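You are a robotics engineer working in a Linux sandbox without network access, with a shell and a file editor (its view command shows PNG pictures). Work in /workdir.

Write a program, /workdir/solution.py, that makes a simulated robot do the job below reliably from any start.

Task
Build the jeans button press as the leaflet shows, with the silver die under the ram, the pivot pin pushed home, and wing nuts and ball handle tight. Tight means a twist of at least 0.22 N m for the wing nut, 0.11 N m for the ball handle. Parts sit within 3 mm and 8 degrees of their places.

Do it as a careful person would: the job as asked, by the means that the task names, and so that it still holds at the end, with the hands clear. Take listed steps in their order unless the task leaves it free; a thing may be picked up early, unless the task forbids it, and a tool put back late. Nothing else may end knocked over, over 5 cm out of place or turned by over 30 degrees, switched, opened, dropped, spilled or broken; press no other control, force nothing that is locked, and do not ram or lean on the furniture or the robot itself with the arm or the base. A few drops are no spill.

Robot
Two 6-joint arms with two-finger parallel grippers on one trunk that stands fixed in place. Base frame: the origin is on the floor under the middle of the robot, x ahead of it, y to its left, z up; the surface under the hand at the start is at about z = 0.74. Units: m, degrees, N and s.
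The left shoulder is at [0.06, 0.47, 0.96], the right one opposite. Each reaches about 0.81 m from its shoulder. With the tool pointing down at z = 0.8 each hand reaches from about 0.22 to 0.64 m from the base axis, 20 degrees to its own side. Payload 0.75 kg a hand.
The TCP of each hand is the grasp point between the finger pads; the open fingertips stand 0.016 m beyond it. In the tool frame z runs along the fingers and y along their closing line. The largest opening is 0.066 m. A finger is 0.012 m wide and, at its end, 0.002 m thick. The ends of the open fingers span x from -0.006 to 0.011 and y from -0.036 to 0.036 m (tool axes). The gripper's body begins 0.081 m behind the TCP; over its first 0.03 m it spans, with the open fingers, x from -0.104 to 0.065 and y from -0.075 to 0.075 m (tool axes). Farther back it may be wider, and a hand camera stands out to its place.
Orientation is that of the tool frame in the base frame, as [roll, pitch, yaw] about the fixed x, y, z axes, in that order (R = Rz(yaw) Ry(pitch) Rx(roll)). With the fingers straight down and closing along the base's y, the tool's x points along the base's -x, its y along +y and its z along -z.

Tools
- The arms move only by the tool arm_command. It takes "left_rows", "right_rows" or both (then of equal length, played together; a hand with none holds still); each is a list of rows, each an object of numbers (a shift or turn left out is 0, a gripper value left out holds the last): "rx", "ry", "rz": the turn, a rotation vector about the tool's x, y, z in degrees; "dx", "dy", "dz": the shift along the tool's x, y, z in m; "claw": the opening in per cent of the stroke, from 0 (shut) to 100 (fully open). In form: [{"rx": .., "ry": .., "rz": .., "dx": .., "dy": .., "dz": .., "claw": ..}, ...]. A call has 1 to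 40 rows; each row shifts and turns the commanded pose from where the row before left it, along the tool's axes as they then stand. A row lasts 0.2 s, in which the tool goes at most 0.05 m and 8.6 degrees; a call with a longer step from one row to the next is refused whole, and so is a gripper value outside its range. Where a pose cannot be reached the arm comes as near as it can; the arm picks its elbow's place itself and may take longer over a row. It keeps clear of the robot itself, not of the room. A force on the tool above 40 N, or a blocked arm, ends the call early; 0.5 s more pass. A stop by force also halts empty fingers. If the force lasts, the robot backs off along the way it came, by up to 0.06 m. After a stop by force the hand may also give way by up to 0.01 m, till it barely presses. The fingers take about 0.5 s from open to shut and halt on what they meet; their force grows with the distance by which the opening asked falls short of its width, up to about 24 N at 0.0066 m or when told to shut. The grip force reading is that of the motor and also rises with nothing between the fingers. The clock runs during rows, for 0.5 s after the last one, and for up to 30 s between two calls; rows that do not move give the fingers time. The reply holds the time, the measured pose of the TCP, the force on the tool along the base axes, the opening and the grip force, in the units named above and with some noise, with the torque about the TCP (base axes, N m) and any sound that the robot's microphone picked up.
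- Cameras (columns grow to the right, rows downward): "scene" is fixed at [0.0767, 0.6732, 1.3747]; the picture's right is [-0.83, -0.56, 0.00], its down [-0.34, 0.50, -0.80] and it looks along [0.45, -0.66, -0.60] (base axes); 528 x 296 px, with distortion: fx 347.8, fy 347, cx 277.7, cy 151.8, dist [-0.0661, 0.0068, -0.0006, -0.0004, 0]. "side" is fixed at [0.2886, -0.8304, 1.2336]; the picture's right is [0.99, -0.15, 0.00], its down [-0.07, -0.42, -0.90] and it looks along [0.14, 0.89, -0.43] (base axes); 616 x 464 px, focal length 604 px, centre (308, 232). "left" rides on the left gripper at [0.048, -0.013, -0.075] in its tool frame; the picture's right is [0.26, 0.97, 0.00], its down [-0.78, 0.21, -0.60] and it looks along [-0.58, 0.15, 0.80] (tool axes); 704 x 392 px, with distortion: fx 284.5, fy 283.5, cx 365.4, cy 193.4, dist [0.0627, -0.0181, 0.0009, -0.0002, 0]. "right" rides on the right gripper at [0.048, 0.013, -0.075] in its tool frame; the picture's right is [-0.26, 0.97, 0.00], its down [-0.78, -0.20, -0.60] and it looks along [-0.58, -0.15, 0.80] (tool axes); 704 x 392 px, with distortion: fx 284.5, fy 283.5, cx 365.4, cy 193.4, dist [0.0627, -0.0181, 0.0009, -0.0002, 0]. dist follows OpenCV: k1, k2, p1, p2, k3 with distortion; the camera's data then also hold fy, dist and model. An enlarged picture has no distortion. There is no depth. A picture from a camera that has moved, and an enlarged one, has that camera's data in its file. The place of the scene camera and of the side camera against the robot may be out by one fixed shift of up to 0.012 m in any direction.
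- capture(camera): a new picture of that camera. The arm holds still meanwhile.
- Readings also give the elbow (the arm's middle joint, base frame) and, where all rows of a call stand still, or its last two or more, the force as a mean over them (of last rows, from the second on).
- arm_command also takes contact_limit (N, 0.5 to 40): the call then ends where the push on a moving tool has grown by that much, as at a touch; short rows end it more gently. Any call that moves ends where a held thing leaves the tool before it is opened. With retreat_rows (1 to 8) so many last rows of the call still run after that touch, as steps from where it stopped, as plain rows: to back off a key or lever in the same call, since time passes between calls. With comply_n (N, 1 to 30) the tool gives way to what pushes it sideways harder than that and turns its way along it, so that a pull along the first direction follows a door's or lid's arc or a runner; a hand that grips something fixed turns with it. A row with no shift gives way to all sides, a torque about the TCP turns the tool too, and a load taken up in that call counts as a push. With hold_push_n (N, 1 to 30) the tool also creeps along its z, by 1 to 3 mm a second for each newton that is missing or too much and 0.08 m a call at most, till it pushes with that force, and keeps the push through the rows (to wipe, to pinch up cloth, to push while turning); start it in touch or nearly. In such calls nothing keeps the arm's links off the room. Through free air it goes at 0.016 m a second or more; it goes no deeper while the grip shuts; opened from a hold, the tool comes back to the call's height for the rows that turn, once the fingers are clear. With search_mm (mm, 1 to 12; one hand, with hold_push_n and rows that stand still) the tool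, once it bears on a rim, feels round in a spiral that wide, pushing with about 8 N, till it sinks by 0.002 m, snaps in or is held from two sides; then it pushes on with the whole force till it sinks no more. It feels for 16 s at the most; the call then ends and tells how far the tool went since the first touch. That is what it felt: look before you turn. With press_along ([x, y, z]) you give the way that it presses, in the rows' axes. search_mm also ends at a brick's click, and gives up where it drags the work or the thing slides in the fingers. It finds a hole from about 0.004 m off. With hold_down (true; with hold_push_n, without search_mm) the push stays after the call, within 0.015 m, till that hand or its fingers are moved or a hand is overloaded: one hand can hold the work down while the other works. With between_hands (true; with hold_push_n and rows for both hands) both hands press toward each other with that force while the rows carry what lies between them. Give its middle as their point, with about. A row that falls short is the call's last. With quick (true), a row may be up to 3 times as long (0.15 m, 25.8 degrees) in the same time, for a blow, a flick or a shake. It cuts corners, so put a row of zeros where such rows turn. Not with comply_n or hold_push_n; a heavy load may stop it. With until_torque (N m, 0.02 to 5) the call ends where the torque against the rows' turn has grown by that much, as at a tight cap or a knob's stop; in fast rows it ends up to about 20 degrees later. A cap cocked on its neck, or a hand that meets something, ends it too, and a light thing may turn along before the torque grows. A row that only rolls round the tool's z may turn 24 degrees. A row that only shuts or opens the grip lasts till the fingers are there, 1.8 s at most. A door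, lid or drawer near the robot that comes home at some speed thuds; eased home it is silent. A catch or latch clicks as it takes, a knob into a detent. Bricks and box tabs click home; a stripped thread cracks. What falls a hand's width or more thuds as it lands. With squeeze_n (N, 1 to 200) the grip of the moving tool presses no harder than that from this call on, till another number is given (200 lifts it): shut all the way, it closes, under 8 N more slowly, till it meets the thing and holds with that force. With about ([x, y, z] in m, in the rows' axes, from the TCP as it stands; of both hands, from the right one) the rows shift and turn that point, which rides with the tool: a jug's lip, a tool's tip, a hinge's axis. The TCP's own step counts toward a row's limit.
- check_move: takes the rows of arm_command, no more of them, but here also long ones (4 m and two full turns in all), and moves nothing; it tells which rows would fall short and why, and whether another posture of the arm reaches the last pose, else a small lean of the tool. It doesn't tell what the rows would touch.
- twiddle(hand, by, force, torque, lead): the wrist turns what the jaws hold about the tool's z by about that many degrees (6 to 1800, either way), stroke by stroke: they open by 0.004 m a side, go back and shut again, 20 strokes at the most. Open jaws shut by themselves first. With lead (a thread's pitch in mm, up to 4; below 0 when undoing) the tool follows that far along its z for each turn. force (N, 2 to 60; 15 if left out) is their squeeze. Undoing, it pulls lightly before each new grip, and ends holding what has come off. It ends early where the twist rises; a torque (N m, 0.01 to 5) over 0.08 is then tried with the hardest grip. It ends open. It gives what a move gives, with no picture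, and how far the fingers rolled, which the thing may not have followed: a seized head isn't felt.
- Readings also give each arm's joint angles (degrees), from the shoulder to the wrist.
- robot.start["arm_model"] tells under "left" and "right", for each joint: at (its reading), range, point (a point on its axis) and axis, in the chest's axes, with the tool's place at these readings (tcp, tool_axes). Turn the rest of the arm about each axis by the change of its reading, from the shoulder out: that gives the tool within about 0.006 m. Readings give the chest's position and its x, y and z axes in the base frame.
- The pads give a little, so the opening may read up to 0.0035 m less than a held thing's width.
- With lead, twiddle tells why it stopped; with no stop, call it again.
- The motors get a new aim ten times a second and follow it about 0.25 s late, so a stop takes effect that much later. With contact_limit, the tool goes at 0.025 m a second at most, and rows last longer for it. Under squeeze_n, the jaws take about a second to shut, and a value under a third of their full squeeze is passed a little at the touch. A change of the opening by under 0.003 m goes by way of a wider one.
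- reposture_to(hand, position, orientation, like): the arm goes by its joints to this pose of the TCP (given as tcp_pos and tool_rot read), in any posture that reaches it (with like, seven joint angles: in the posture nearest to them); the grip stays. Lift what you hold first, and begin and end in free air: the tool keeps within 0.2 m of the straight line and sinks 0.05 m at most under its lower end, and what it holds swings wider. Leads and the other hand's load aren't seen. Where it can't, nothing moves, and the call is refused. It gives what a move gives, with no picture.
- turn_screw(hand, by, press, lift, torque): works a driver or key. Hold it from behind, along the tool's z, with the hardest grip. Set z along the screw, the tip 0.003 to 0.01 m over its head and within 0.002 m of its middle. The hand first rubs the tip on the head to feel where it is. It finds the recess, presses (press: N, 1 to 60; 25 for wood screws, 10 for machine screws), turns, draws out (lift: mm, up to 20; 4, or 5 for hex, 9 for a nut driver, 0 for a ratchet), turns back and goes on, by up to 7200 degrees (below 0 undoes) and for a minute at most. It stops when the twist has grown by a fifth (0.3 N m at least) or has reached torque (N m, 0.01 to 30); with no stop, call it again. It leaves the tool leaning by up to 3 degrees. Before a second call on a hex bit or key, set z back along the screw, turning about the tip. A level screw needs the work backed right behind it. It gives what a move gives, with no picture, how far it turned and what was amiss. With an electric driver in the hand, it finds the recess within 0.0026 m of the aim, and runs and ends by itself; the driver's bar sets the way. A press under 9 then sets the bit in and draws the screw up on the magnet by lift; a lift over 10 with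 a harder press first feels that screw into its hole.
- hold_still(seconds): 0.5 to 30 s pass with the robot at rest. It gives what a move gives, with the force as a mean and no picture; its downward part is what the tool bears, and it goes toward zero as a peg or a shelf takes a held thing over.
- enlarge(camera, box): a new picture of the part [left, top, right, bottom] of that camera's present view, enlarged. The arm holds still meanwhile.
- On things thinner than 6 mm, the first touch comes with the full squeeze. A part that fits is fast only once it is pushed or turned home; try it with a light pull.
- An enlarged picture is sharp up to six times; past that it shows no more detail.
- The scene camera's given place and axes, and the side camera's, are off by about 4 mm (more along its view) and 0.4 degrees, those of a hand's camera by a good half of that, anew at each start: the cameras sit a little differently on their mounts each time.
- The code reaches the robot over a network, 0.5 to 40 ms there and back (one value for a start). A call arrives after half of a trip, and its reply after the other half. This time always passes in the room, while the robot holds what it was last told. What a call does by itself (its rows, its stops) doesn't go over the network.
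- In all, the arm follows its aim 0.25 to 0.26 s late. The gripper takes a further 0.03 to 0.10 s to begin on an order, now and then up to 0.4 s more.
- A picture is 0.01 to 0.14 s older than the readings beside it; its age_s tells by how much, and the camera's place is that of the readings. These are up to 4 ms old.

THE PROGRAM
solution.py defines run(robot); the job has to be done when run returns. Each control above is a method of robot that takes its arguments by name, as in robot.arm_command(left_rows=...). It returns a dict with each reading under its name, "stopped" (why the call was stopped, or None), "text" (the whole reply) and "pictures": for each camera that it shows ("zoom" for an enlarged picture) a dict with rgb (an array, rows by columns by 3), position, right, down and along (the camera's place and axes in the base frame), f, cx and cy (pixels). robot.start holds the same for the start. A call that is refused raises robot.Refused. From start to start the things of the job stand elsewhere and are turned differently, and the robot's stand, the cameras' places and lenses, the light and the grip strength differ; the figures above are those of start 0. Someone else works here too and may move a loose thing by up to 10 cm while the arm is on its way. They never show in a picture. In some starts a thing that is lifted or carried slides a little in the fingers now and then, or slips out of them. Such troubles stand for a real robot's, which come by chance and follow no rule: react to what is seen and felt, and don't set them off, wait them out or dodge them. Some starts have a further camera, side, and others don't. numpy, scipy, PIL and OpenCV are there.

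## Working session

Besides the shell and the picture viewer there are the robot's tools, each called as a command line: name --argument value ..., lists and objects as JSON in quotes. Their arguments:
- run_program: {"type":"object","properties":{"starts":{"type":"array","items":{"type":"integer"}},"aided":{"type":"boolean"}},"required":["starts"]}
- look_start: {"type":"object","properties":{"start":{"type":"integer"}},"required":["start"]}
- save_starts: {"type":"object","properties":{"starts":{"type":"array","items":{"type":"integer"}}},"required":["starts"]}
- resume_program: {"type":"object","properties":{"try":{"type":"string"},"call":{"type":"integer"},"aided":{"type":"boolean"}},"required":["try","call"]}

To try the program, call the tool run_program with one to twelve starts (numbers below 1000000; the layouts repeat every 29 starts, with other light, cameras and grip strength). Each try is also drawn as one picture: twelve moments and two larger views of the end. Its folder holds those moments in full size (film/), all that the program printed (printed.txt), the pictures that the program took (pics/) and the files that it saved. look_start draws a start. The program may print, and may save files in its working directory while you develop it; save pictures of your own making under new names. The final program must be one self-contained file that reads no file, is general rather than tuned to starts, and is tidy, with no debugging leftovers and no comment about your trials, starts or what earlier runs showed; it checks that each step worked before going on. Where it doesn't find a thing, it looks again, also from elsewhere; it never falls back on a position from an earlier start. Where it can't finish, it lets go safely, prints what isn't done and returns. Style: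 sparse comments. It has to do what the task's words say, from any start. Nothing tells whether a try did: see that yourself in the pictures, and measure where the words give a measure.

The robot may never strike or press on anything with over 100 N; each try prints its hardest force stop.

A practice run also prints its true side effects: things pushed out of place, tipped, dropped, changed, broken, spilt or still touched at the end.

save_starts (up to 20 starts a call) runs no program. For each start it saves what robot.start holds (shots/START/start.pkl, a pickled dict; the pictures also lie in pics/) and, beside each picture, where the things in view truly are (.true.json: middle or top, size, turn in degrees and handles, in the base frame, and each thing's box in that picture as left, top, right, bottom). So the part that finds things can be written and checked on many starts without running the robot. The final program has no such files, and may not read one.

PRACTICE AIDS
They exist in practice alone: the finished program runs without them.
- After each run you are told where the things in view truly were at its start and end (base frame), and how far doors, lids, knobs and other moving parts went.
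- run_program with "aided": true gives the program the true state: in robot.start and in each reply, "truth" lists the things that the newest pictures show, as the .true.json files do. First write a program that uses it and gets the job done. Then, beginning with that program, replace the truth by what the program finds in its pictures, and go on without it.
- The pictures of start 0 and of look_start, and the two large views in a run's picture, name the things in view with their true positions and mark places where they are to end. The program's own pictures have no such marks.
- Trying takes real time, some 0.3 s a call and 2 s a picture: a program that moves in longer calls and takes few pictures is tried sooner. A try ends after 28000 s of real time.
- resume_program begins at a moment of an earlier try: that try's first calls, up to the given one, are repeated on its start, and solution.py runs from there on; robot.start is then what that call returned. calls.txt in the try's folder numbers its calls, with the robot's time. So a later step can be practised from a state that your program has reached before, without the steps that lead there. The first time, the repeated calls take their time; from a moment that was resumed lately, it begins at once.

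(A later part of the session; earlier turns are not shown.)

```bash
cd /workdir && for s in 290 291 293 295 297 298 300 302 303 305 306 309; do echo -n "$s: "; grep "=====" runs/039_start$s/notes.txt | awk '{t=$NF; if(p!="") printf "%s %d, ", n, t-p; else printf "survey %d, ", t; p=t; n=substr($3,1,4)}'; tail -1 runs/039_start$s/notes.txt; done
```

```text
290: survey 235, fram 89, wash 50, wash 44, wing 295, wing 383, silv 52, bras 45, blac 56, spri 55, ram 58, leve 108, pin 65, ball 273, [1198] cpu 219 clock 1.87e+03
291: survey 132, fram 134, wash 51, wash 45, wing 513, wing 388, silv 51, bras 52, blac 53, spri 62, ram 64, leve 47, pin 76, ball 524, [1622] cpu 163 clock 2.23e+03
293: survey 106, [351] cpu 88.4 clock 446
295: survey 170, fram 190, wash 46, wash 45, wing 525, wing 341, silv 42, bras 91, blac 40, spri 32, ram 58, [1223] cpu 196 clock 1.69e+03
297: survey 112, fram 104, wash 170, wash 202, wing 436, wing 400, silv 52, bras 45, blac 49, spri 48, ram 43, leve 46, pin 71, ball 345, [1419] cpu 235 clock 2.16e+03
298: survey 224, fram 275, wash 47, wash 51, wing 312, wing 440, silv 89, bras 120, blac 78, spri 42, ram 56, leve 56, pin 102, ball 347, [1507] cpu 202 clock 2.26e+03
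300: survey 106, fram 192, wash 54, wash 46, wing 345, wing 332, silv 42, bras 65, blac 53, spri 44, ram 46, leve 41, pin 63, ball 316, [1150] cpu 202 clock 1.8e+03
302: survey 70, [344] cpu 86.2 clock 440
303: survey 69, fram 128, wash 56, wash 44, wing 524, wing 468, silv 37, bras 47, blac 59, spri 52, ram 55, leve 51, pin 60, ball 497, [1672] cpu 205 clock 2.22e+03
305: survey 116, fram 158, wash 43, wash 50, wing 289, wing 522, silv 70, bras 59, blac 42, spri 53, ram 58, leve 42, pin 65, ball 312, [1248] cpu 359 clock 1.91e+03
306: survey 67, fram 107, wash 52, wash 44, wing 321, wing 318, silv 53, bras 47, blac 55, spri 15, ram 333, [1183] cpu 233 clock 1.76e+03
309: survey 114, fram 134, wash 47, wash 42, wing 348, wing 524, silv 45, bras 50, blac 71, spri 51, ram 68, leve 50, [1290] cpu 190 clock 1.88e+03
```

```bash
cd /workdir && for s in 293 302; do echo == $s; grep -n "" runs/039_start$s/notes.txt | sed -n '/===== frame/,$p' | cut -d: -f2- | cut -c1-330 | head -42; done
```

```text
== 293
[70] ===== frame clock 106
[70] plan frame right ((22, 0, 129), (0, 1, 0)) 70 -1 5.58 True
[70] go right 1 [ 60.6  37.3  93.1 -83.7  61.7 125.4]
[73]   fit frame [-1.7  0.6 -0.7] [-0.1 -0.5 -0.4] 0.846 140 1
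[80]   width 26.9 of 26 off [-0.9  0.8 -0. ]
[82]   gauge frame [-0.7  0.3  0.1] [0.2 1.  0.5] 0.801 3
[82] go right 53 [ 41.   54.   49.6  81.2  44.6 -96. ]
[85]   gauge frame [-0.1 -0.3  0.5] [0.5 0.9 0.9] 0.63 3
[86]   aim [-0.  0.  0.] [0. 0. 0.] 0 0 1
[86]   aim base [0. 0. 0.] [0. 0. 0.] 0 0
[130]   lower 2 2.8/19.8T 2.5/23.9T 1.1/26.2T 1.3/27.2T 1.8/29.6T 1.5/30.1T 1.2/29.5T 1.6/31.1T 1.7/31.7 1.0/27.1T 0.9/27.5T 1.5/28.3T 0.9/30.3 0.9/20.9 1.5/12.6T 0.4/12.3 0.2/9.9 0.2/6.5 0.1/6.4 0.3/6.4 1.0/6.1T 3.8/10.2T 0.6/12.0 0.2/12.3 1.0/8.9 3.6/4.4 2.5/4.2 2.2/4.1 2.2/4.2 2.3/4.2 met [1.  1.9 0. ] gaps [6.7 1.7] turn [-1
[132]   gauge frame [ 2.5 -0.1  1.4] [-0.1  1.1 -0.7] 0.785 3
[133]   aim [-0.  0.  0.] [0. 0. 0.] 0 0 1
[133]   aim base [0. 0. 0.] [0. 0. 0.] 0 0
[166]   lower 1 0.9/18.2T 0.3/19.1 1.4/17.4T 0.5/17.6 1.7/15.1T 1.5/10.0T 0.8/11.1 1.0/11.0T 2.0/5.4T 0.8/7.3 1.7/7.9T 1.1/7.3T 0.7/7.8 0.3/6.8 0.1/4.0 0.5/2.6 0.9/1.6 0.8/-0.2 0.9/-0.3 1.1/-0.3 2.8/-0.3 2.9/-0.3 3.2/-0.2 3.5/-0.3 3.1/-0.4 met [0.4 1.  0. ] gaps [ 0.5 -1.3] turn [-0.6 -0.2  0. ]
[168]   gauge frame [-0.1 -0.4  0.2] [1.1 0.6 0.2] 0.759 3
[169]   aim [-0.  0.  0.] [0. 0. 0.] 0 0 1
[169]   aim base [0. 0. 0.] [0. 0. 0.] 0 0
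[186]   lower 2 0.5/12.9 1.6/11.8T 0.5/12.9 0.4/11.2 1.9/2.3T 0.3/3.2 0.5/3.3 0.6/3.2 0.7/3.0 0.6/2.3 3.1/1.0 3.2/1.1 3.3/1.0 3.3/1.1 3.2/1.0 met [-2.3 -2.2  0. ] gaps [1.1 0.9] turn [-0.1  0.3  0.1]
[188]   gauge frame [-0.  0.  0.] [ 0.1 -0.7  0.1] 0.766 3
[189]   aim [-0.  0.  0.] [0. 0. 0.] 0 0 1
[189]   aim base [0. 0. 0.] [0. 0. 0.] 0 0
[228]   lower 1 1.8/10.3T 1.1/11.2T 0.8/12.5T 0.5/13.9T 1.3/14.6T 1.8/15.6T 2.2/16.5T 1.7/17.4T 0.7/17.7 1.3/9.9T 1.1/10.1T 0.8/10.8 0.6/9.4 1.9/8.5T 1.2/8.5T 0.8/9.4 0.7/5.0 0.4/2.2 1.4/1.9 0.5/1.1 0.5/0.9 0.7/0.9 1.0/0.9 0.9/0.9 0.9/0.9 1.0/0.9 1.0/0.8 met [0.2 0.6 0. ] gaps [1.  0.5] turn [-0.2 -0.3  0.1]
[230]   gauge frame [0.2 0.  0. ] [-0.  -0.5  0.1] 0.766 3
[231]   aim [-0.  0.  0.] [0. 0. 0.] 0 0 1
[231]   aim base [0. 0. 0.] [0. 0. 0.] 0 0
[251]   lower 2 1.0/15.2T 1.0/16.7T 1.4/18.9T 1.6/21.5T 0.5/23.8 0.9/16.0 0.8/11.8 2.7/4.3T 0.9/4.6 0.8/2.1 1.3/0.8 0.8/0.8 0.7/0.8 0.7/0.8 0.6/0.8 met [0.4 0.1 0. ] gaps [1.3 0.3] turn [-0.4 -0.1  0.2]
[253]   gauge frame [0.1 0.1 0. ] [ 0.  -0.2 -0.2] 0.768 3
[254]   aim [-0.  0.  0.] [0. 0. 0.] 0 0 1
[254]   aim base [0. 0. 0.] [0. 0. 0.] 0 0
[296]   lower 2 1.6/15.7T 2.0/19.4T 1.7/25.7T 1.0/27.9T 0.6/29.1T 1.6/30.5T 0.7/31.9T 1.0/34.8T 0.3/36.3 0.4/31.3 1.3/23.9T 0.8/24.4 2.0/17.1T 0.6/17.9 1.4/12.0T 1.6/12.0T 1.7/13.1T 1.4/14.3T 1.1/15.0 1.4/9.8 0.6/7.6 1.3/7.6 2.1/2.1 1.4/1.1 0.9/1.0 0.9/1.0 0.8/1.0 0.5/1.0 met [0.5 0.7 0. ] gaps [ 2. -0.] turn [-0.7  0.9 -0.1]
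[298]   gauge frame [0. 0. 0.] [-0.   0.1  0. ] 0.779 3
[299]   aim [-0.  0.  0.] [0. 0. 0.] 0 0 1
[299]   aim base [0. 0. 0.] [0. 0. 0.] 0 0
[334]   lower 1 1.8/5.0T 1.0/7.8T 0.7/11.8T 0.9/14.1T 1.0/15.2T 1.2/14.8T 1.2/15.3T 0.3/16.3 0.8/12.0 1.2/10.9T 1.8/11.6T 1.0/13.4T 0.7/13.8 0.6/9.2 0.9/6.8 0.7/4.1 0.9/1.8 0.8/1.0 0.9/0.8 0.9/0.6 1.2/0.6 1.1/0.5 1.1/0.5 1.1/0.5 1.2/0.5 met [0.4 0.4 0. ] gaps [0.8 0.3] turn [-0.1 -0.3  0.3]
[335] SETBACK the frame does not go in 
[337] go right 53 [ 59.1  59.4  42.8 -65.3  92.4 106.8]
[340]   gauge frame [ 0.3 -0.1 -0.2] [ 0.2 -0.2  0.7] 0.61 3
[346]   press 1.3/4.9 2.0/7.8 1.9/6.1 1.3/5.7 0.9/5.6 1.0/5.6 turn [0.2 0.3 0.8]
[347] OVERTIME
[347] FAILED mount
[350] go right 2 [-14.  -32.1 121.1   2.8  89.6   2.6]
== 302
[64] ===== frame clock 70
[64] plan frame right ((28, 0, 129), (1, 0, 0)) -10 -1 8.55 False
[64] go right 1 [  38.    11.5   98.2   -6.8   62.5 -128.5]
[68]   fit frame [0.6 0.4 0.5] [-0.   0.1 -0. ] 0.74 183 1
[73]   width 27.9 of 27.4 off [0.4 0.7 0.7]
[75]   gauge frame [-0.1  0.3 -0. ] [ 0.  -0.2 -0.1] 0.736 3
[75] go right 70 [ 34.6  25.4  81.7   9.1  64.2 117.5]
[78]   gauge frame [ 0.1  0.  -0. ] [-0.   0.1  0. ] 0.748 3
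[90]   press 5.2/45.2 3.3/41.1 3.2/37.9 1.2/32.9 1.1/28.0 1.0/23.7 1.2/19.1 1.3/14.6 0.4/10.3 0.8/6.3 1.2/6.1 1.5/5.8 1.5/5.8 turn [-3.6  4.3  0.4]
[92]   let go [ 1.  -0.1  0.2] 51.4
[94]   fit frame [ 5.4  6.1 -0.5] [ 0.  -2.1 -1.1] 0.546 172 7
[94] plan frame right ((22, 0, 129), (0, 1, 0)) 70 -1 5.4 True
[94] go right 2 [ 64.   26.2 119.3 -99.9  61.2 140.1]
[97]   fit frame [ 4.8 -2.2 -0.1] [-0.1  1.4 -1.9] 0.795 134 1
[104]   width 26.7 of 26 off [-0.2  0.5 -0.2]
[106]   gauge frame [-0.1 -1.  -1.1] [0.6 0.5 1.2] 0.735 3
[106] go right 62 [ 41.6  55.5  47.   76.9  45.6 -96.1]
[110]   gauge frame [-0.8 -0.1  0. ] [0.  0.1 0. ] 0.769 3
[111]   aim [ 0. -0.  0.] [0. 0. 0.] 0 0 1
[111]   aim base [0. 0. 0.] [0. 0. 0.] 0 0
[161]   lower 1 1.4/40.4T 1.7/41.8T 1.4/40.1T 1.2/39.9T 0.9/40.1T 1.0/40.2T 0.8/41.1T 1.0/41.8T 0.7/43.0 2.2/42.4T 1.3/40.6T 1.2/41.4T 1.1/42.3T 0.9/43.7T 0.5/43.9 0.9/39.6 1.2/30.1T 1.4/30.4 1.0/23.9 1.1/15.8 0.7/9.7 1.0/9.4 0.5/5.8 1.1/3.7 1.3/4.0 1.4/3.4 1.6/3.0 0.9/2.2 1.0/1.0 1.3/0.9 1.7/0.8 1.8/0.8 1.0/0.7 1.1/0.7 1.1/0.7 
[163]   gauge frame [-0.   0.1  0.2] [ 0.2 -0.  -0.1] 0.765 3
[164]   aim [0. 0. 0.] [0. 0. 0.] 0 0 1
[164]   aim base [0. 0. 0.] [0. 0. 0.] 0 0
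[205]   lower 2 1.2/15.8T 2.8/19.8T 1.6/24.7T 1.6/25.0T 1.3/24.2T 2.8/24.9T 1.1/28.3T 1.1/29.3T 1.3/32.2 1.1/26.2T 0.4/26.8 1.6/15.9T 1.2/16.2T 1.2/16.0T 0.6/16.2 3.6/13.3T 3.5/15.3T 1.5/17.0 0.7/11.3 0.6/9.1 1.1/6.4 1.4/2.7 0.4/1.0 1.1/1.0 1.0/0.9 1.0/0.9 0.9/0.9 met [0.6 0.8 0. ] gaps [ 1.9 -0.1] turn [-0.7  0.5  0. ]
[207]   gauge frame [-0.  0.  0.] [ 0.   0.3 -0. ] 0.758 3
[208]   aim [0. 0. 0.] [0. 0. 0.] 0 0 1
[208]   aim base [0. 0. 0.] [0. 0. 0.] 0 0
[254]   lower 2 2.2/13.3T 1.3/14.0T 2.9/13.4T 1.9/16.2T 1.4/17.6T 0.4/20.8 2.2/17.3T 1.2/18.8T 1.9/20.2T 0.8/22.4 2.0/10.9T 0.6/11.2 0.3/10.2 0.7/9.6 0.7/8.8 0.9/8.8T 3.2/8.8T 3.4/11.1T 0.6/14.0 2.6/9.7T 0.6/8.8 0.6/8.8 0.5/8.8 0.3/8.8 0.6/8.8 0.8/9.1 1.0/9.1T 2.0/9.0 1.4/9.1 2.5/9.1 3.6/9.0 3.9/9.0 met [-0.1 -0.4  0. ] gaps [11
[256]   gauge frame [0.5 0.4 0.1] [ 0.8  0.8 -0.5] 0.615 3
[257]   aim [0. 0. 0.] [0. 0. 0.] 0 0 1
[257]   aim base [0. 0. 0.] [0. 0. 0.] 0 0
[302]   lower 1 1.5/40.4T 1.8/41.0T 1.2/39.9T 0.8/41.2T 0.9/41.7T 0.6/42.1T 0.7/42.3T 0.5/42.5T 0.4/42.8 1.8/37.2T 1.0/37.9T 0.8/38.5 0.9/33.1 0.7/25.4 0.6/17.3 0.3/11.1 0.6/9.3 0.7/8.1 0.9/7.0T 0.8/7.4 1.0/7.0T 0.8/8.0 0.6/7.7 0.6/7.2 0.6/7.3 0.7/7.2 0.9/7.3 1.2/7.2T 0.6/7.0 0.8/6.9 0.8/7.0 0.9/7.0 met [0.4 0.4 0. ] gaps [8.  5
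[304]   gauge frame [0.2 0.1 0.2] [-0.   0.7 -0. ] 0.646 3
[305]   aim [0. 0. 0.] [0. 0. 0.] 0 0 1
[305]   aim base [0. 0. 0.] [0. 0. 0.] 0 0
[322] OVERTIME
[322] FAILED mount
[324] go right 53 [ 59.4  61.1  40.  -68.3  93.6 102.7]
[327]   gauge frame [11.5  0.   3.7] [-0.3  1.3  0.4] 0.747 43
[339]   press 1.0/30.1 0.2/27.6 0.7/20.6 0.4/17.1 0.2/15.6 0.4/8.5 0.2/8.3 3.9/2.9 3.9/2.9 3.4/2.9 3.3/1.8 3.3/1.5 3.2/1.5 turn [-2.4 -0.6 -2.2]
[341]   let go [-0.7  0.4 -1.1] 50
```

```bash
cd /workdir && for s in 290 291 295 297 298 300 303 305 306 309; do echo == $s; sed -n '/===== frame/,/===== washer/p' runs/039_start$s/notes.txt | grep "plan\|aim \[\|lower\|press\|SETB" | awk '{ if ($2=="lower") {n=NF; s=$1" lower "$3" ("n") "; for(i=n-21;i<=n;i++) s=s" "$i; print s} else if ($2=="press") {s=$1" press"; for(i=NF-8;i<=NF;i++) s=s" "$i; print s} else print}' | cut -c1-190; done
```

```text
== 290
[123] plan frame right ((28, 0, 129), (1, 0, 0)) 20 1 1.7 True
[139]   aim [0.2 0.1 0.5] [ 0. -0.  0.] 0.993 280 1
[180] lower 1 (43)  1.4/7.0T 0.4/6.7 0.2/6.1 0.9/4.3T 1.3/5.5 1.1/2.2 0.5/1.9 1.1/1.2 0.8/-3.9 met [0.4 0.9 0. ] gaps [-3.9 -3.8] turn [ 0. -0.6 -0.1]
[189] press 3.3/2.8 3.9/2.7 3.7/2.3 turn [ 0.3 -0.1 0. ]
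== 291
[93] plan frame right ((28, 0, 129), (1, 0, 0)) 30 1 1.27 True
[109]   aim [-0.4 -0.8  0.3] [-0.   0.   0.3] 0.972 79 1
[157] lower 1 (49)  0.9/1.1 0.7/1.1 1.0/0.4 1.7/0.0 1.7/-0.3 1.9/-0.4 1.9/-0.4 1.9/-0.4 2.1/-0.5 2.1/-0.5 met [1.3 0.2 0. ] gaps [-0.5 -0.6] turn [-0. 0.1 0.2]
[161]   aim [0.9 0.1 0.2] [-0.   0.  -0.3] 0.976 71 1
[201] lower 2 (42)  1.0/2.3T 2.0/2.6T 2.9/3.8 0.7/1.9 1.5/1.4 1.2/0.2 0.7/-1.5 1.3/-2.0 1.2/-3.2 met [-0.7 -1. 0. ] gaps [-3.3 -3.1] turn [ 0.1 -0.4 0.1]
[208] press 1.0/4.1 1.0/2.7 1.9/1.7 2.7/1.3 2.2/1.3 turn [-0.9 1.3 -0.2]
== 295
[95] plan frame right ((28, 0, 129), (1, 0, 0)) 20 -1 1.06 True
[116]   aim [-0.5  0.1 -0. ] [ 0.   0.  -0.2] 0.969 120 1
[161] lower 1 (46)  1.8/3.7 2.1/1.2 2.0/0.2 2.0/0.1 2.1/0.0 1.9/0.1 1.9/0.1 1.9/-0.0 2.0/-0.0 2.1/-0.1 met [1.1 1.6 0. ] gaps [-0. -0.2] turn [-0.1 -0.1 -0.1]
[164]   aim [-0.1 -0.2  0. ] [-0.  -0.  -0.1] 0.964 110 1
[216] lower 2 (53)  0.8/-0.3 1.7/-1.0 1.7/-1.0 1.3/-1.7 1.3/-1.8 1.2/-1.7 1.1/-2.4 1.1/-2.4 1.5/-2.4 1.8/-3.8 met [0.6 0.5 0. ] gaps [-3.8 -3.9] turn [-0. -0.3 0.8]
[224] press 7.2/13.2 7.2/13.2 7.1/13.3 7.2/13.2 7.5/13.2 turn [-1.3 1.6 0.3]
[227]   aim [-0.3  0.4 -0. ] [0.  0.  0.1] 0.968 116 1
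[271] lower 2 (45)  1.4/5.6 0.8/2.5 1.2/2.2 1.0/0.5 0.9/-0.2 0.9/-0.3 0.8/-2.0 1.7/-2.7 1.9/-3.0 2.5/-4.4 met [-0.7 -0.5 0. ] gaps [-4.1 -4.6] turn [-0.2 0. -0.1]
[277] press 1.8/6.0 1.1/3.0 1.3/3.0 1.4/2.8 2.8/2.5 turn [-2.1 1.2 -0.6]
== 297
[71] plan frame right ((22, 0, 129), (0, 1, 0)) 40 -1 3.17 True
[87]   aim [-0.  -0.3 -0. ] [-0.   0.  -0.1] 0.947 152 1
[127] lower 1 (43)  1.0/12.3T 2.7/13.3T 2.2/14.5 1.7/11.0 2.6/3.3 2.0/3.2 0.7/-2.6 0.9/-3.7 met [ 1.6 -0.2 0. ] gaps [-3.7 -3.7] turn [ 0. -0.2 -0.1]
[132] press 0.9/2.9 0.6/1.4 0.7/1.3 0.8/1.3 turn [ 0.4 -0.4 0.3]
== 298
[119] plan frame right ((28, 0, 129), (1, 0, 0)) -10 1 6.62 False
[154] press 3.1/4.9 2.5/4.2 3.0/3.9 2.9/3.9 2.4/3.7 turn [-1.3 3. 0.3]
[158] plan frame right ((28, 0, 129), (1, 0, 0)) 50 1 2.26 True
[174]   aim [-0.7  0.6  0. ] [-0.   0.   0.1] 0.954 115 1
[223] lower 1 (52)  0.3/0.5 0.4/0.5 0.4/0.4 0.6/0.4 0.6/0.4 0.7/0.4 0.8/0.4 0.9/0.4 met [0.3 0.2 0. ] gaps [0.3 0.5] turn [ 0.1 0.3 -0. ]
[227]   aim [ 0.  -0.   0.1] [ 0.  0. -0.] 0.947 111 1
[266] lower 2 (41)  1.5/10.5T 0.5/10.4 0.2/8.7 0.6/7.8 0.9/4.3 0.9/4.0 1.9/3.5 1.9/3.5 2.0/3.0 met [ 0.1 -1.8 0. ] gaps [3.8 2.3] turn [-0.5 0.7 0.2]
[270]   aim [-0.3 -0.2  0.1] [-0.  0.  0.] 0.956 111 1
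[310] lower 2 (41)  1.3/15.5T 1.5/17.8T 1.4/18.0 1.5/16.3 2.3/8.2 2.2/5.9 2.1/5.3 1.9/5.2 1.9/5.0 1.9/4.8 met [0.6 1. 0. ] gaps [6.6 2.9] turn [-1.3 1.8 -0.8]
[314]   aim [0.1 0.1 0.1] [-0.  0. -0.] 0.954 112 1
[354] lower 1 (42)  1.0/9.2T 0.7/5.0 1.3/1.9 0.9/0.7 0.7/0.6 0.4/-0.0 0.2/-0.2 0.7/-2.9 0.6/-3.7 met [-0.2 0.1 0. ] gaps [-4.1 -3.2] turn [ 0.3 -0. 0.1]
[359] press 0.8/6.4 2.1/1.4 0.9/1.2 1.3/1.2 turn [ 0.5 -0.1 0.3]
== 300
[70] plan frame right ((22, 0, 129), (0, 1, 0)) -50 -1 13.6 False
[97] press 1.6/3.5 0.9/2.3 0.2/1.9 0.4/1.9 0.4/1.8 turn [0.1 3.5 1.7]
[101] plan frame right ((28, 0, 129), (1, 0, 0)) -50 1 6.19 False
[124] press 0.8/7.1 0.3/4.6 0.1/1.9 0.1/1.8 0.4/1.5 turn [-1.3 0.9 -0.2]
[128] plan frame right ((28, 0, 129), (1, 0, 0)) 50 1 1.84 True
[143]   aim [-0.3  0.2  0.1] [-0.   0.   0.2] 0.925 112 1
[175] lower 1 (39)  0.5/19.4 0.2/14.6 0.4/10.9 0.4/5.1 0.7/2.4 0.6/1.1 0.7/-1.9 0.8/-4.3 met [ 0.3 -0. 0. ] gaps [-4.8 -3.8] turn [ 0.3 -0.1 0.2]
[182] press 0.7/3.3 0.8/1.7 1.0/1.7 1.3/1.7 1.8/1.6 turn [0.3 0. 0.4]
== 303
[64] plan frame right ((28, 0, 129), (1, 0, 0)) 30 1 4.48 False
[93] press 1.4/4.2 1.0/3.3 1.1/3.3 1.7/2.9 1.8/2.9 turn [-1.2 2.4 -0.6]
[97] plan frame right ((28, 0, 129), (1, 0, 0)) 10 1 0.899 True
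[114]   aim [0.2 0.3 0.3] [0.  0.  0.1] 0.982 204 1
[133] lower 1 (31)  0.4/12.9 0.2/9.9 0.6/6.9 0.4/4.2 0.8/2.0 0.9/1.4 1.2/0.6 1.1/-0.1 0.4/-3.9 met [0.5 0.9 0. ] gaps [-4.1 -3.6] turn [ 0.1 -0.4 0.1]
[139] press 0.1/2.1 0.2/2.1 0.2/2.0 0.3/2.0 turn [ 0.4 -0.7 0.3]
== 305
[77] plan frame right ((22, 0, 129), (0, 1, 0)) 10 1 8.18 False
[104] press 2.0/5.1 2.0/3.9 1.8/4.0 2.0/3.8 1.7/3.8 turn [-3.4 2.1 0.1]
[108] plan frame left ((28, 0, 129), (1, 0, 0)) 30 1 1.12 True
[124]   aim [0.  0.1 0.8] [-0.  0.  0.] 0.988 113 1
[162] lower 1 (40)  1.8/16.5T 1.3/15.6T 1.1/16.5 1.3/12.2 2.9/9.7 0.9/4.7 0.9/2.3 1.7/0.5 1.2/-3.3 met [ 0.2 -1.6 0. ] gaps [-3. -3.6] turn [-0.2 -0.2 0.2]
[169] press 0.7/2.8 0.7/0.7 0.3/0.0 0.3/0.0 0.2/0.0 turn [-0.6 -0.7 0.5]
== 306
[64] plan frame right ((28, 0, 129), (1, 0, 0)) 10 1 1.38 True
[81]   aim [ 0.5 -0.1  0.7] [ 0. -0.  0.] 0.987 212 1
[121] lower 1 (43)  1.3/14.8 0.5/9.5 1.2/4.6 1.1/3.7 1.5/0.1 1.4/-0.2 0.3/-1.0 0.7/-3.8 met [-0.9 -0.9 0. ] gaps [-4.2 -3.5] turn [ 0.2 -0.4 0. ]
[127] press 1.5/1.9 1.6/1.8 1.4/1.7 1.4/1.4 turn [ 0.4 -0.6 0.2]
== 309
[71] plan frame right ((28, 0, 129), (1, 0, 0)) -30 -1 5.82 False
[100] press 2.5/4.6 2.3/2.7 1.3/2.3 1.3/2.3 1.3/2.2 turn [-1.1 1.7 -0.6]
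[104] plan frame right ((28, 0, 129), (1, 0, 0)) 40 1 1.92 True
[120]   aim [-0.5  0.7  0.4] [-0.   0.   0.1] 0.946 119 1
[143] lower 1 (33)  0.9/19.9 1.0/14.5T 0.6/14.4 0.5/8.2 0.8/6.4 1.6/0.6 0.5/-0.1 0.6/-0.2 0.2/-4.2 met [-0. 0.6 0. ] gaps [-4.8 -3.5] turn [ 0.4 -0.1 -0.1]
[150] press 0.4/1.7 0.4/1.7 0.5/1.7 0.7/1.5 turn [ 0.5 -0.3 0.3]
```

```bash
cd /workdir && cat > sc.sh <<'E'
#!/bin/sh
# sc.sh RUN k [width]: k-th step of a run
awk -v k=$2 '/=====/{c++} c==k' runs/$1/notes.txt | grep -v "stops so far\|checkpoint" | sed 's/  */ /g; s/\[ /[/g; s/ \]/]/g' | cut -c1-${3:-170}
E
chmod +x sc.sh; ./sc.sh 039_start300 4 200 | grep -v " go \| fit \| aim "
```

```text
[255] ===== wing nut clock 398
[255] plan wing nut left ((0, 0, 12.5), (1, 0, 0)) 20 1 0.152 True
[264] width 32.8 of 33.6 off [0.5 -0.6 0.2]
[266] gauge wing nut [0.3 0. -0.] [0.2 0.2 -0.2] 0.626 3
[268] gauge wing nut [-0.1 -0. -0.1] [0.1 -0. -0.4] 0.735 3
[285] probe 3.4/8.3T 2.2/7.9T 1.6/7.5T 0.4/6.1 0.4/4.7 1.0/0.9 1.0/0.6 0.6/0.5 0.4/-0.3 0.3/-0.3 0.2/-0.3 0.3/-0.3W 0.3/-0.4W 0.1/-0.5W 0.3/-0.7 met [-0.3 0.2 0.] turn [-0.5 0.3 -0.5]
[285] start thread 84
[288] pull [0. 0. 8.] moved [-0.9 -0.3 3.1] seen 3.09
[289] followed 0.93 0.921 291
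[289] TRUE wing nut [-85. -1. 28.] yaw 218 tilt 1 | base [479. 30. 767.] -90
[294] TRUE wing nut [-85. 0. 27.] yaw 217 tilt 0 | base [480. 31. 765.] -90
[294] Fork left 18 90 -130 1.34 slope -0.237
[299] watch: off [-0.2 -0.2 6.4]
[307] stroke 0 from 119 by 111 twist 0.08 width 21.2 miss [-1.1 -0.2 -0.3]
[312] watch: off [-0.6 -0.3 6.5]
[312] lag -6.23 turns 0.44
[312] TRUE wing nut [-85. 0. 27.] yaw 135 tilt 0 | base [480. 31. 765.] -90
[315] stroke 1 from 19.2 by 211 twist 0.02 width 21.4 miss [1.2 1.4 -0.9]
[320] stroke 2 from 13 by 217 twist 0.02 width 21.2 miss [1.1 1.5 -1.5]
[325] stroke 3 from 13 by 217 twist 0.03 width 20.8 miss [-1.7 1.6 -3.7]
[331] stroke 4 from 13 by 217 twist 0.05 width 20.8 miss [-0.4 1.1 -3.9]
[336] watch: off [-0.5 -0.3 4.7]
[336] lag -3.04 turns 2.42
[336] TRUE wing nut [-84.2 -0.4 25.] yaw 139 tilt 0 | base [481. 31. 765.] -91
[339] stroke 5 from 16 by 214 twist 0.00 width 21 miss [0.9 0.9 -0.8]
[344] stroke 6 from 13 by 217 twist 0.07 width 21 miss [1. 1. -1.3]
[349] stroke 7 from 13 by 217 twist 0.06 width 21.2 miss [0.6 1.3 -1.]
[354] stroke 8 from 13 by 217 twist 0.07 width 21.2 miss [-1.9 1.9 -3.9]
[359] watch: off [-0.5 -0.3 2.8]
[359] lag -11.8 turns 4.41
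[359] TRUE wing nut [-85.2 0.6 23.] yaw 131 tilt 0 | base [483. 30. 765.] -91
[364] stroke 9 near from 24.8 by 175 twist 0.06 width 21.2 miss [0.2 2. -4.]
[369] watch: off [-0.5 -0. 2.1]
[369] lag 0.00984 turns 4.8
[369] TRUE wing nut [-85.5 -0.8 22.] yaw -6 tilt 0 | base [483. 30. 765.] -92
[374] stroke 10 near from 0 by 230 twist 0.09 width 21.4 miss [1. 1. -2.2]
[379] watch: off [-0.6 -0.1 1.9]
[379] lag -3.73 turns 5.38
[379] TRUE wing nut [-85.5 -0.8 22.] yaw 140 tilt 0 | base [483. 30. 765.] -92
[382] stroke 11 near from 16.7 by 183 twist 0.08 width 21.8 miss [0.4 2.1 -1.7]
[383] >> arm_command stopped in row 4 (left hand): the held thing left the tool; the commanded pose is now the measured one stopped in row 4 (left hand): the held thing left the tool; the commanded po
[389] watch: off [-0.5 -0.2 1.]
[389] lag -1.4 turns 5.79
[389] TRUE wing nut [-85.5 -0.8 21.] yaw -7 tilt 0 | base [483. 30. 765.] -92
[392] >> arm_command stopped in row 15 (left hand): the torque grew by the amount asked; the commanded pose is now the measured one stopped in row 15 (left hand): the torque grew by the amount asked; 
[392] stroke 12 near STIFF from 0 by 55 twist 0.07 width 21.8 miss [-0.3 1.2 -1.5]
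[398] watch: off [-1.4 -0.7 2.3]
[398] lag -5.38 turns 5.88
[398] TRUE wing nut [-84.5 -0.8 21.] yaw -46 tilt 0 | base [484. 30. 765.] -92
[402] >> arm_command stopped in row 13 (left hand): the torque grew by the amount asked; the commanded pose is now the measured one stopped in row 13 (left hand): the torque grew by the amount asked; 
[402] stroke 13 near STIFF from 23.4 by 35.8 twist 0.09 width 21.8 miss [0.1 0.7 -0.5]
[404] >> arm_command stopped in row 6 (left hand): the held thing left the tool; the commanded pose is now the measured one stopped in row 6 (left hand): the held thing left the tool; the commanded po
[410] watch: off [-1.3 -0.7 2.3]
[410] lag -2.86 turns 5.88
[410] TRUE wing nut [-85.5 -0.8 21.] yaw -49 tilt 0 | base [483. 30. 765.] -92
[413] >> arm_command stopped in row 11 (left hand): the torque grew by the amount asked; the commanded pose is now the measured one stopped in row 11 (left hand): the torque grew by the amount asked; 
[413] stroke 14 near STIFF from 26.3 by 35.1 twist 0.17 width 21.2 miss [-0. 0.9 -1.7]
[414] >> reposture_to stopped (left hand): the held thing left the tool; the commanded pose is now the measured one stopped (left hand): the held thing left the tool; the commanded pose is now the mea
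[420] watch: off [-1.2 -0.7 2.4]
[420] lag -5.28 turns 5.88
[420] TRUE wing nut [-85.5 0.2 21.] yaw -54 tilt 0 | base [483. 30. 765.] -92
[423] >> arm_command stopped in row 12 (left hand): the torque grew by the amount asked; the commanded pose is now the measured one stopped in row 12 (left hand): the torque grew by the amount asked; 
[423] stroke 15 near STIFF from 31.5 by 35.2 twist 0.06 width 21.6 miss [-1.7 -0.6 -1.4]
[425] >> arm_command stopped in row 6 (left hand): the held thing left the tool; the commanded pose is now the measured one stopped in row 6 (left hand): the held thing left the tool; the commanded po
[431] watch: off [-1.2 -0.7 2.4]
[431] lag -2.91 turns 5.88
[431] TRUE wing nut [-85.5 0.2 21.] yaw -57 tilt 0 | base [483. 30. 765.] -92
[434] >> arm_command stopped in row 12 (left hand): the torque grew by the amount asked; the commanded pose is now the measured one stopped in row 12 (left hand): the torque grew by the amount asked; 
[434] stroke 16 near STIFF from 34.5 by 36.4 twist 0.08 width 22 miss [-1.3 0.1 -1.2]
[436] >> arm_command stopped in row 6 (left hand): the held thing left the tool; the commanded pose is now the measured one stopped in row 6 (left hand): the held thing left the tool; the commanded po
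[442] watch: off [-1.3 -0.7 2.4]
[442] lag -3.43 turns 5.88
[442] TRUE wing nut [-84.2 0.6 21.] yaw -62 tilt 0 | base [482. 31. 765.] -91
[446] >> arm_command stopped in row 12 (left hand): the torque grew by the amount asked; the commanded pose is now the measured one stopped in row 12 (left hand): the torque grew by the amount asked; 
[446] stroke 17 near STIFF from 37.9 by 35.9 twist 0.20 width 23.2 miss [-1.5 -0. -1.6]
[448] >> arm_command stopped in row 7 (left hand): the held thing left the tool; the commanded pose is now the measured one stopped in row 7 (left hand): the held thing left the tool; the commanded po
[454] watch: off [-1.2 -0.7 2.4]
[454] lag -1.04 turns 5.88
[454] TRUE wing nut [-85.2 -0.4 21.] yaw -63 tilt 0 | base [482. 31. 765.] -91
[455] Wrench left 15 120 186 1.44 slope -0.237
[460] watch: off [-0.8 -0.7 1.8]
[466] hub 14 miss [0.2 0. 0.8]
[472] twists 0.09 0.22 0.29 0.33 0.49 0.46 width 14.8 miss [-1.9 0.7 -2.7]
[476] watch: off [-0.9 -0.7 1.7]
[476] TRUE wing nut [-85.2 -0.4 21.] yaw -68 tilt 0 | base [482. 31. 765.] -91
```

```bash
cd /workdir && ./sc.sh 039_start295 4 200 | grep -v " go \| aim \| lag " | sed -n '22,200p' | sed 's/tilt 0 | base//; s/TRUE wing nut/T/' | cut -c1-150
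```

```text
[441] watch: off [0.3 0.7 6.]
[441] T [-84.8 0.4 27.] yaw 30  [478. -119. 765.] -89
[445] stroke 2 STIFF from 4.57 by 225 twist 0.00 width 19.8 miss [1.4 6.6 -9.3]
[450] fit wing nut [0.1 0.2 0.3] [0.1 0.2 14.9] 0.663 201 1
[450] watch: off [0.3 0.9 5.7]
[450] T [-84.8 0.4 27.] yaw 216  [478. -119. 765.] -89
[453] stroke 3 STIFF from 0 by 230 twist 0.00 width 20.4 miss [1.1 7.3 -9.8]
[458] fit wing nut [0. 0.1 0.1] [0.1 0.2 15.7] 0.667 199 1
[458] watch: off [0.4 1. 5.3]
[458] T [-84.8 0.4 26.] yaw 37  [478. -119. 765.] -89
[462] stroke 4 STIFF from 0 by 230 twist -0.03 width 19.9 miss [2.7 6.7 -9.6]
[467] fit wing nut [-0.1 0. 0.1] [0.1 0.1 17.8] 0.698 202 1
[467] watch: off [0.3 1. 4.9]
[467] T [-84.8 0.4 26.] yaw 219  [478. -119. 765.] -89
[471] stroke 5 STIFF from 0 by 230 twist 0.01 width 20.2 miss [2.1 6.5 -10.6]
[476] fit wing nut [-0.1 0.2 0.2] [0.1 0.1 14.7] 0.701 197 1
[476] watch: off [0.1 1.2 4.5]
[476] T [-84.8 0.4 25.] yaw 36  [478. -119. 765.] -89
[480] stroke 6 STIFF from 0 by 230 twist -0.01 width 19.4 miss [-1.1 5.9 -11.3]
[485] fit wing nut [-0.2 -0.2 -0.2] [-0.2 0.1 28.9] 0.672 179 15
[485] watch: off [-0.1 1. 3.7]
[485] T [-84.6 0.8 25.] yaw 230  [475. -117. 765.] -88
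[486] Wrench left 27 120 122 3.18 slope -0.0172
[491] fit wing nut [-0.2 -0.9 0.3] [-0. -0. 0.7] 0.69 205 1
[491] watch: off [-0.2 0.1 4.1]
[497] hub 12.6 miss [-0.1 -0.3 0.]
[513] >> reposture_to stopped (left hand): the held thing left the tool; the commanded pose is now the measured one stopped (left hand): the held thin
[514] twists 0.05 0.10 0.10 0.10 0.14 0.11 0.12 0.10 0.06 0.15 0.14 0.15 0.16 0.16 0.01 -0.00 width 0 miss [-1.4 3.8 -8.5]
[518] fit wing nut [4.6 -1.7 -0.1] [0. 0. 1.6] 0.642 210 1
[518] watch: off [4.3 -1.6 3.9]
[518] T [-85.8 0.4 24.] yaw 189  [478. -119. 765.] -89
[518] Wrench left 33 105 80.4 4.86 slope 0.227
[523] fit wing nut [-4. 1.7 -0.3] [0.2 0. 0.8] 0.699 205 1
[523] watch: off [0.3 0.1 3.6]
[535] hub 12.6 miss [-0.3 -0.1 -0.3]
[539] >> reposture_to stopped (left hand): the held thing left the tool; the commanded pose is now the measured one stopped (left hand): the held thin
[540] twists 0.08 0.10 0.01 0.01 width 0 miss [0.4 3.3 -8.6]
[544] fit wing nut [3.3 -1.5 -0.5] [0.2 0.1 -2.2] 0.677 216 1
[544] watch: off [3.6 -1.4 3.2]
[544] T [-85. 0. 24.] yaw 188  [480. -120. 765.] -90
[544] Fork left 33 120 -60 3.99 slope -0.545
[549] fit wing nut [-2.9 1.2 0.4] [0.1 0.2 1.1] 0.67 222 1
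[549] watch: off [0.6 -0.3 3.6]
[563] stroke 0 STIFF from 36.7 by 193 twist 0.04 width 20.7 miss [-2.5 4.9 -8.4]
[568] fit wing nut [-0.6 0.6 0.5] [-0.3 -0. 139.4] 0.713 194 15
[568] watch: off [-0. 0.3 3.7]
[568] T [-85. 0. 24.] yaw 171  [480. -120. 765.] -90
[572] stroke 1 STIFF from 53.6 by 176 twist 0.05 width 20.8 miss [0.8 8.7 -11.2]
[577] fit wing nut [0. 0.1 0.2] [-0. 0.2 8.9] 0.712 191 1
[577] watch: off [-0.1 0.5 3.5]
[577] T [-85. 0. 24.] yaw 41  [480. -120. 765.] -90
[581] stroke 2 STIFF from 4.04 by 226 twist 0.02 width 19.7 miss [2.2 9.9 -10.6]
[586] fit wing nut [0.1 -0. 0.] [-0.1 0.3 23.2] 0.692 193 1
[586] watch: off [0. 0.4 3.]
[586] T [-85. 0. 24.] yaw 236  [480. -120. 765.] -90
[591] stroke 3 near STIFF from 0 by 200 twist 0.05 width 21.3 miss [-5.7 -0.5 -6.1]
[596] fit wing nut [-0.3 -0.4 0.1] [-0.2 -0.2 74.] 0.657 216 15
[596] watch: off [-0.2 0. 2.6]
[596] T [-85. -1. 23.] yaw 133  [480. -120. 765.] -90
[600] stroke 4 near STIFF from 88.6 by 141 twist 0.01 width 20.7 miss [3.8 8.9 -9.]
[605] fit wing nut [0.1 0.6 0.4] [0. 0.4 22.4] 0.693 189 1
[605] watch: off [-0.2 0.6 2.7]
[605] T [-85. -1. 23.] yaw 55  [480. -120. 765.] -90
[613] stroke 5 near from 0 by 200 twist -0.03 width 20.9 miss [0.4 1.5 -2.7]
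[618] fit wing nut [-0.3 -0.3 0.2] [0.1 -0.3 114.3] 0.697 201 15
[618] watch: off [-0.5 0.4 2.4]
[618] T [-85. -1. 23.] yaw -5  [480. -120. 765.] -90
[619] Wrench right 24 165 -114 5.19 slope -0.402
[625] fit wing nut [0.4 -1. 0.5] [0.2 0.1 -0.6] 0.58 222 15
[625] watch: off [-0.1 -0.6 3.]
[643] hub 3.9 miss [2. -4.3 -1.1]
[643] SETBACK missed the hub of the wing nut 
[646] Wrench left 27 150 65.6 6.41 slope 0.452
[652] fit wing nut [0.4 0.6 -0.5] [0. 0.2 13.3] 0.665 204 1
[652] watch: off [0.2 0.1 2.5]
[661] hub 0 miss [4.5 4.2 -2.4]
[661] SETBACK missed the hub of the wing nut 
[664] Wrench left 33 135 -101 6.27 slope -0.453
[669] fit wing nut [0.1 -0.5 -0.4] [0.1 -0.1 30.3] 0.684 224 1
[669] watch: off [0.4 -0.3 2.1]
[669] SETBACK the wings do not stand as expected 
[670] Wrench left 27 120 -71.5 5.69 slope -0.0904
[675] fit wing nut [-0.1 -0.2 -0.3] [-0.3 0.5 -1.3] 0.606 236 15
[675] watch: off [0.2 -0.5 1.8]
[684] hub 12.9 miss [-0.5 0.7 -0.]
[694] >> reposture_to stopped (left hand): the held thing left the tool; the commanded pose is now the measured one stopped (left hand): the held thin
[695] twists 0.12 0.08 0.07 0.11 0.13 0.12 0.10 0.06 0.02 0.03 width 0 miss [-1. 4.3 -8.8]
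[699] fit wing nut [4.7 -1.1 -0.2] [0.1 0.1 5.6] 0.665 220 1
[699] watch: off [5. -1.6 1.6]
[699] T [-85.5 -0.8 23.] yaw 25  [485. -121. 765.] -92
[699] Fork left 33 150 -90 4.22 slope -0.272
[704] fit wing nut [-6. 1.3 2.4] [0.3 0.2 2.4] 0.629 213 15
[704] watch: off [-1.1 -0.4 4.]
[714] stroke 0 near from 0 by 230 twist -0.01 width 20.6 miss [1.2 -1.1 -0.4]
[719] fit wing nut [1.2 0.9 -0.6] [0.2 -0.2 -15.7] 0.66 203 1
[719] watch: off [0.1 0.5 2.9]
[719] T [-85.5 0.2 23.] yaw -13  [485. -121. 765.] -92
[726] stroke 1 near STIFF from 28.7 by 171 twist -0.02 width 19.8 miss [-0.8 5.3 -11.6]
[727] OVERTIME
[727] FAILED mount
```

```bash
cd /workdir && cat jl.py; ./sc.sh 039_start295 4 200 | grep -v " aim \| lag " | sed -n '1,30p' | sed 's/tilt 0 | base//; s/TRUE wing nut/T/' | cut -c1-150; python jl.py 039_start295 430 447 left;  python jl.py 039_start295 496 514 left
```

```text
import pickle, sys, numpy as np
run, a, b, s = sys.argv[1], int(sys.argv[2]), int(sys.argv[3]), sys.argv[4]
L = pickle.load(open(f'runs/{run}/log.pkl', 'rb'))
np.set_printoptions(precision=1, suppress=True, linewidth=200)
for n, name, kw, r in L:
    if a <= n <= b and 'clock' in r and name not in ('capture', 'enlarge'):
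        q = np.delete(r[s + '_joint angles'], 2)
        lead = np.delete(kw['like'], 2) - q if 'like' in kw else ''
        print(n, name[:4], q, lead, np.round(r[s + '_force']).astype(int).tolist(), (r['stopped'] or '')[:30])
[356] ===== wing nut clock 451
[356] plan wing nut left ((0, 0, 12.5), (1, 0, 0)) 40 -1 1.78 True
[356] go right 1 [-14.3 -34.8 123. -3.1 91.6 0.1]
[357] go left 1 [-61.6 55.5 59.7 39.4 83.5 -119.7]
[360] fit wing nut [-0.9 -1.2 0.4] [-0.1 -0. -1.4] 0.594 217 1
[372] width 32.8 of 33.6 off [-0.2 -0.7 -0.9]
[374] gauge wing nut [0.1 -0.1 -0.1] [0.6 0.1 -1.2] 0.547 126
[374] go left 2 [-53.9 53. 59.9 28. 35.1 -41.9]
[376] gauge wing nut [0. -0.1 0.1] [-0. -0.2 0.8] 0.654 3
[403] probe 2.8/7.8T 1.0/8.8 1.0/7.7 0.8/6.9 0.5/6.1 0.7/3.8T 0.6/4.0T 0.8/2.3T 0.6/4.5 0.8/4.7T 0.5/4.0 1.1/3.5T 0.2/1.3 0.1/1.2 0.3/1.4 0.5/0.0 0.5/
[403] start thread 60
[406] pull [0. 0. 8.] moved [-2. 1. -0.4] seen -0.376
[406] T [-85. 0. 27.] yaw 91  [479. -120. 765.] -90
[409] let go [-0.7 -1. 0.9] 53.6
[411] fit wing nut [-1.4 -0. 0.1] [-0.3 0.7 -2.5] 0.614 218 1
[411] T [-84.8 0.4 27.] yaw 90  [478. -119. 765.] -89
[411] Fork left 27 135 -70 3.39 slope -0.411
[411] go left 1 [-50.4 51. 55.2 4.1 48.9 -71.5]
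[416] fit wing nut [2.1 0.1 -0.] [0.1 -0. 3.3] 0.675 216 1
[416] watch: off [0.6 0. 5.6]
[427] stroke 0 from 123 by 107 twist 0.05 width 21 miss [0.2 -2.6 2.2]
[432] fit wing nut [-0.3 0.5 0.5] [0.2 -0.2 -1.2] 0.674 206 1
[432] watch: off [0.3 0.6 5.9]
[432] T [-84.8 0.4 27.] yaw 20  [478. -119. 765.] -89
[436] stroke 1 STIFF from 14.1 by 216 twist 0.01 width 21.1 miss [1.8 1.9 -5.9]
[441] fit wing nut [-0. 0. 0.5] [0.2 -0. 8.6] 0.656 204 1
[441] watch: off [0.3 0.7 6.]
[441] T [-84.8 0.4 27.] yaw 30  [478. -119. 765.] -89
[445] stroke 2 STIFF from 4.57 by 225 twist 0.00 width 19.8 miss [1.4 6.6 -9.3]
[450] fit wing nut [0.1 0.2 0.3] [0.1 0.2 14.9] 0.663 201 1
433 arm_ [ 51.3  57.5  48.8  -4.6  49.8 147. ]  [0, -5, 1] 
434 repo [ 50.4  57.5  48.6  -4.6  49.5 148.1] [-0.1 -1.4 -0.6 -0.2 -0.4  0.4] [-4, 5, 1] 
435 arm_ [ 50.3  57.5  48.6  -4.8  49.1 148.4]  [0, -1, 0] 
436 arm_ [ 50.8  56.9  50.1  -3.4  46.  -67.8]  [0, 0, 2] 
437 arm_ [ 50.7  57.   49.3  -4.2  46.8 -47.7]  [-2, 1, 0] 
438 arm_ [ 50.7  56.9  49.3  -4.4  46.7 -47.3]  [-1, 0, -1] 
442 arm_ [ 50.7  56.8  50.6  -5.2  47.9 157.4]  [2, -3, -1] 
443 repo [ 50.7  56.9  49.8  -5.6  48.3 158.2] [ 0.1 -1.7 -0.8 -0.1 -0.1  0.4] [-3, 4, 0] 
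444 arm_ [ 50.7  56.9  49.7  -5.6  48.2 158.4]  [-1, 1, -1] 
445 arm_ [ 51.2  56.2  51.6  -4.7  43.1 -67.8]  [4, -8, 3] 
446 arm_ [ 51.1  56.1  51.9  -5.8  44.6 -48. ]  [3, -4, 0] 
447 arm_ [ 51.1  56.1  51.8  -5.8  44.9 -47.9]  [-1, 2, -1] 
496 repo [ 48.3  58.1  48.8   6.1  48.7 -13.2] [ 0.1 -0.8 -0.3  0.2 -0.4 -0. ] [-6, 6, 0] 
497 arm_ [ 48.3  58.   48.9   6.1  48.5 -13.2]  [-2, 2, 6] 
498 repo [ 48.3  57.9  49.4   6.2  47.9 -17.2] [ 0.1 -1.7 -0.2 -0.  -0.7 -0.3] [-1, 3, 8] 
499 repo [ 48.3  57.9  49.4   6.3  47.8 -20.8] [ 0.1 -1.8  0.2  0.  -1.  -0.6] [-1, 3, 3] 
500 repo [ 48.3  57.8  49.6   6.4  47.5 -24.8] [ 0.1 -1.7 -0.   0.  -0.6 -0.6] [-4, 6, 6] 
501 repo [ 48.3  57.8  49.7   6.5  47.5 -28.4] [ 0.1 -1.8  0.  -0.  -0.7 -1. ] [-1, 2, 5] 
502 repo [ 48.3  57.8  49.7   6.6  47.5 -32.8] [ 0.1 -1.8  0.1 -0.  -0.8 -0.6] [-3, 4, 1] 
503 repo [ 48.3  57.8  49.7   6.7  47.5 -36.5] [ 0.1 -1.8  0.1 -0.  -0.7 -0.9] [-2, 2, 3] 
504 repo [ 48.3  57.8  49.8   7.   47.4 -40.8] [ 0.1 -1.8 -0.  -0.2 -0.6 -0.5] [-1, 0, 5] 
505 repo [ 48.3  57.7  49.8   7.   47.3 -44.7] [ 0.1 -1.7  0.1 -0.  -0.6 -0.6] [0, 0, 5] 
506 repo [ 48.4  57.7  50.    6.7  47.1 -48.4] [-0.  -1.7 -0.1  0.3 -0.4 -0.9] [2, -2, 5] 
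507 repo [ 48.4  57.6  50.1   6.9  46.9 -52.7] [ 0.1 -1.7  0.  -0.3 -0.3 -0.6] [-3, 2, 6] 
508 repo [ 48.5  57.6  50.1   6.8  46.9 -56.2] [-0.  -1.8  0.2 -0.1 -0.5 -1.1] [-2, 2, 7] 
509 repo [ 48.5  57.6  50.2   6.8  46.9 -60.5] [ 0.  -1.8  0.1 -0.2 -0.4 -0.8] [-2, 3, 8] 
510 repo [ 48.6  57.5  50.4   6.6  46.9 -64.3] [-0.1 -1.7 -0.   0.  -0.5 -1. ] [0, 0, 6] 
511 repo [ 48.6  57.4  50.4   6.6  46.9 -68.7] [-0.  -1.7  0.2 -0.2 -0.6 -0.6] [-2, 2, 7] 
512 repo [ 48.6  57.1  50.9   6.2  47.  -72.7] [-0.  -1.5 -0.3  0.2 -0.8 -0.6] [-10, 12, 12] 
513 repo [ 48.8  56.7  51.    6.   46.4 -73.1] [-0.1 -1.4  0.5  0.1 -1.1 -4.2] [-2, 2, 0] stopped (left hand): the held 
514 repo [ 48.8  56.7  51.2   6.   45.7 -77. ] [-0.1 -1.4  0.3  0.1 -0.4 -0.3] [2, -2, -1] 
```

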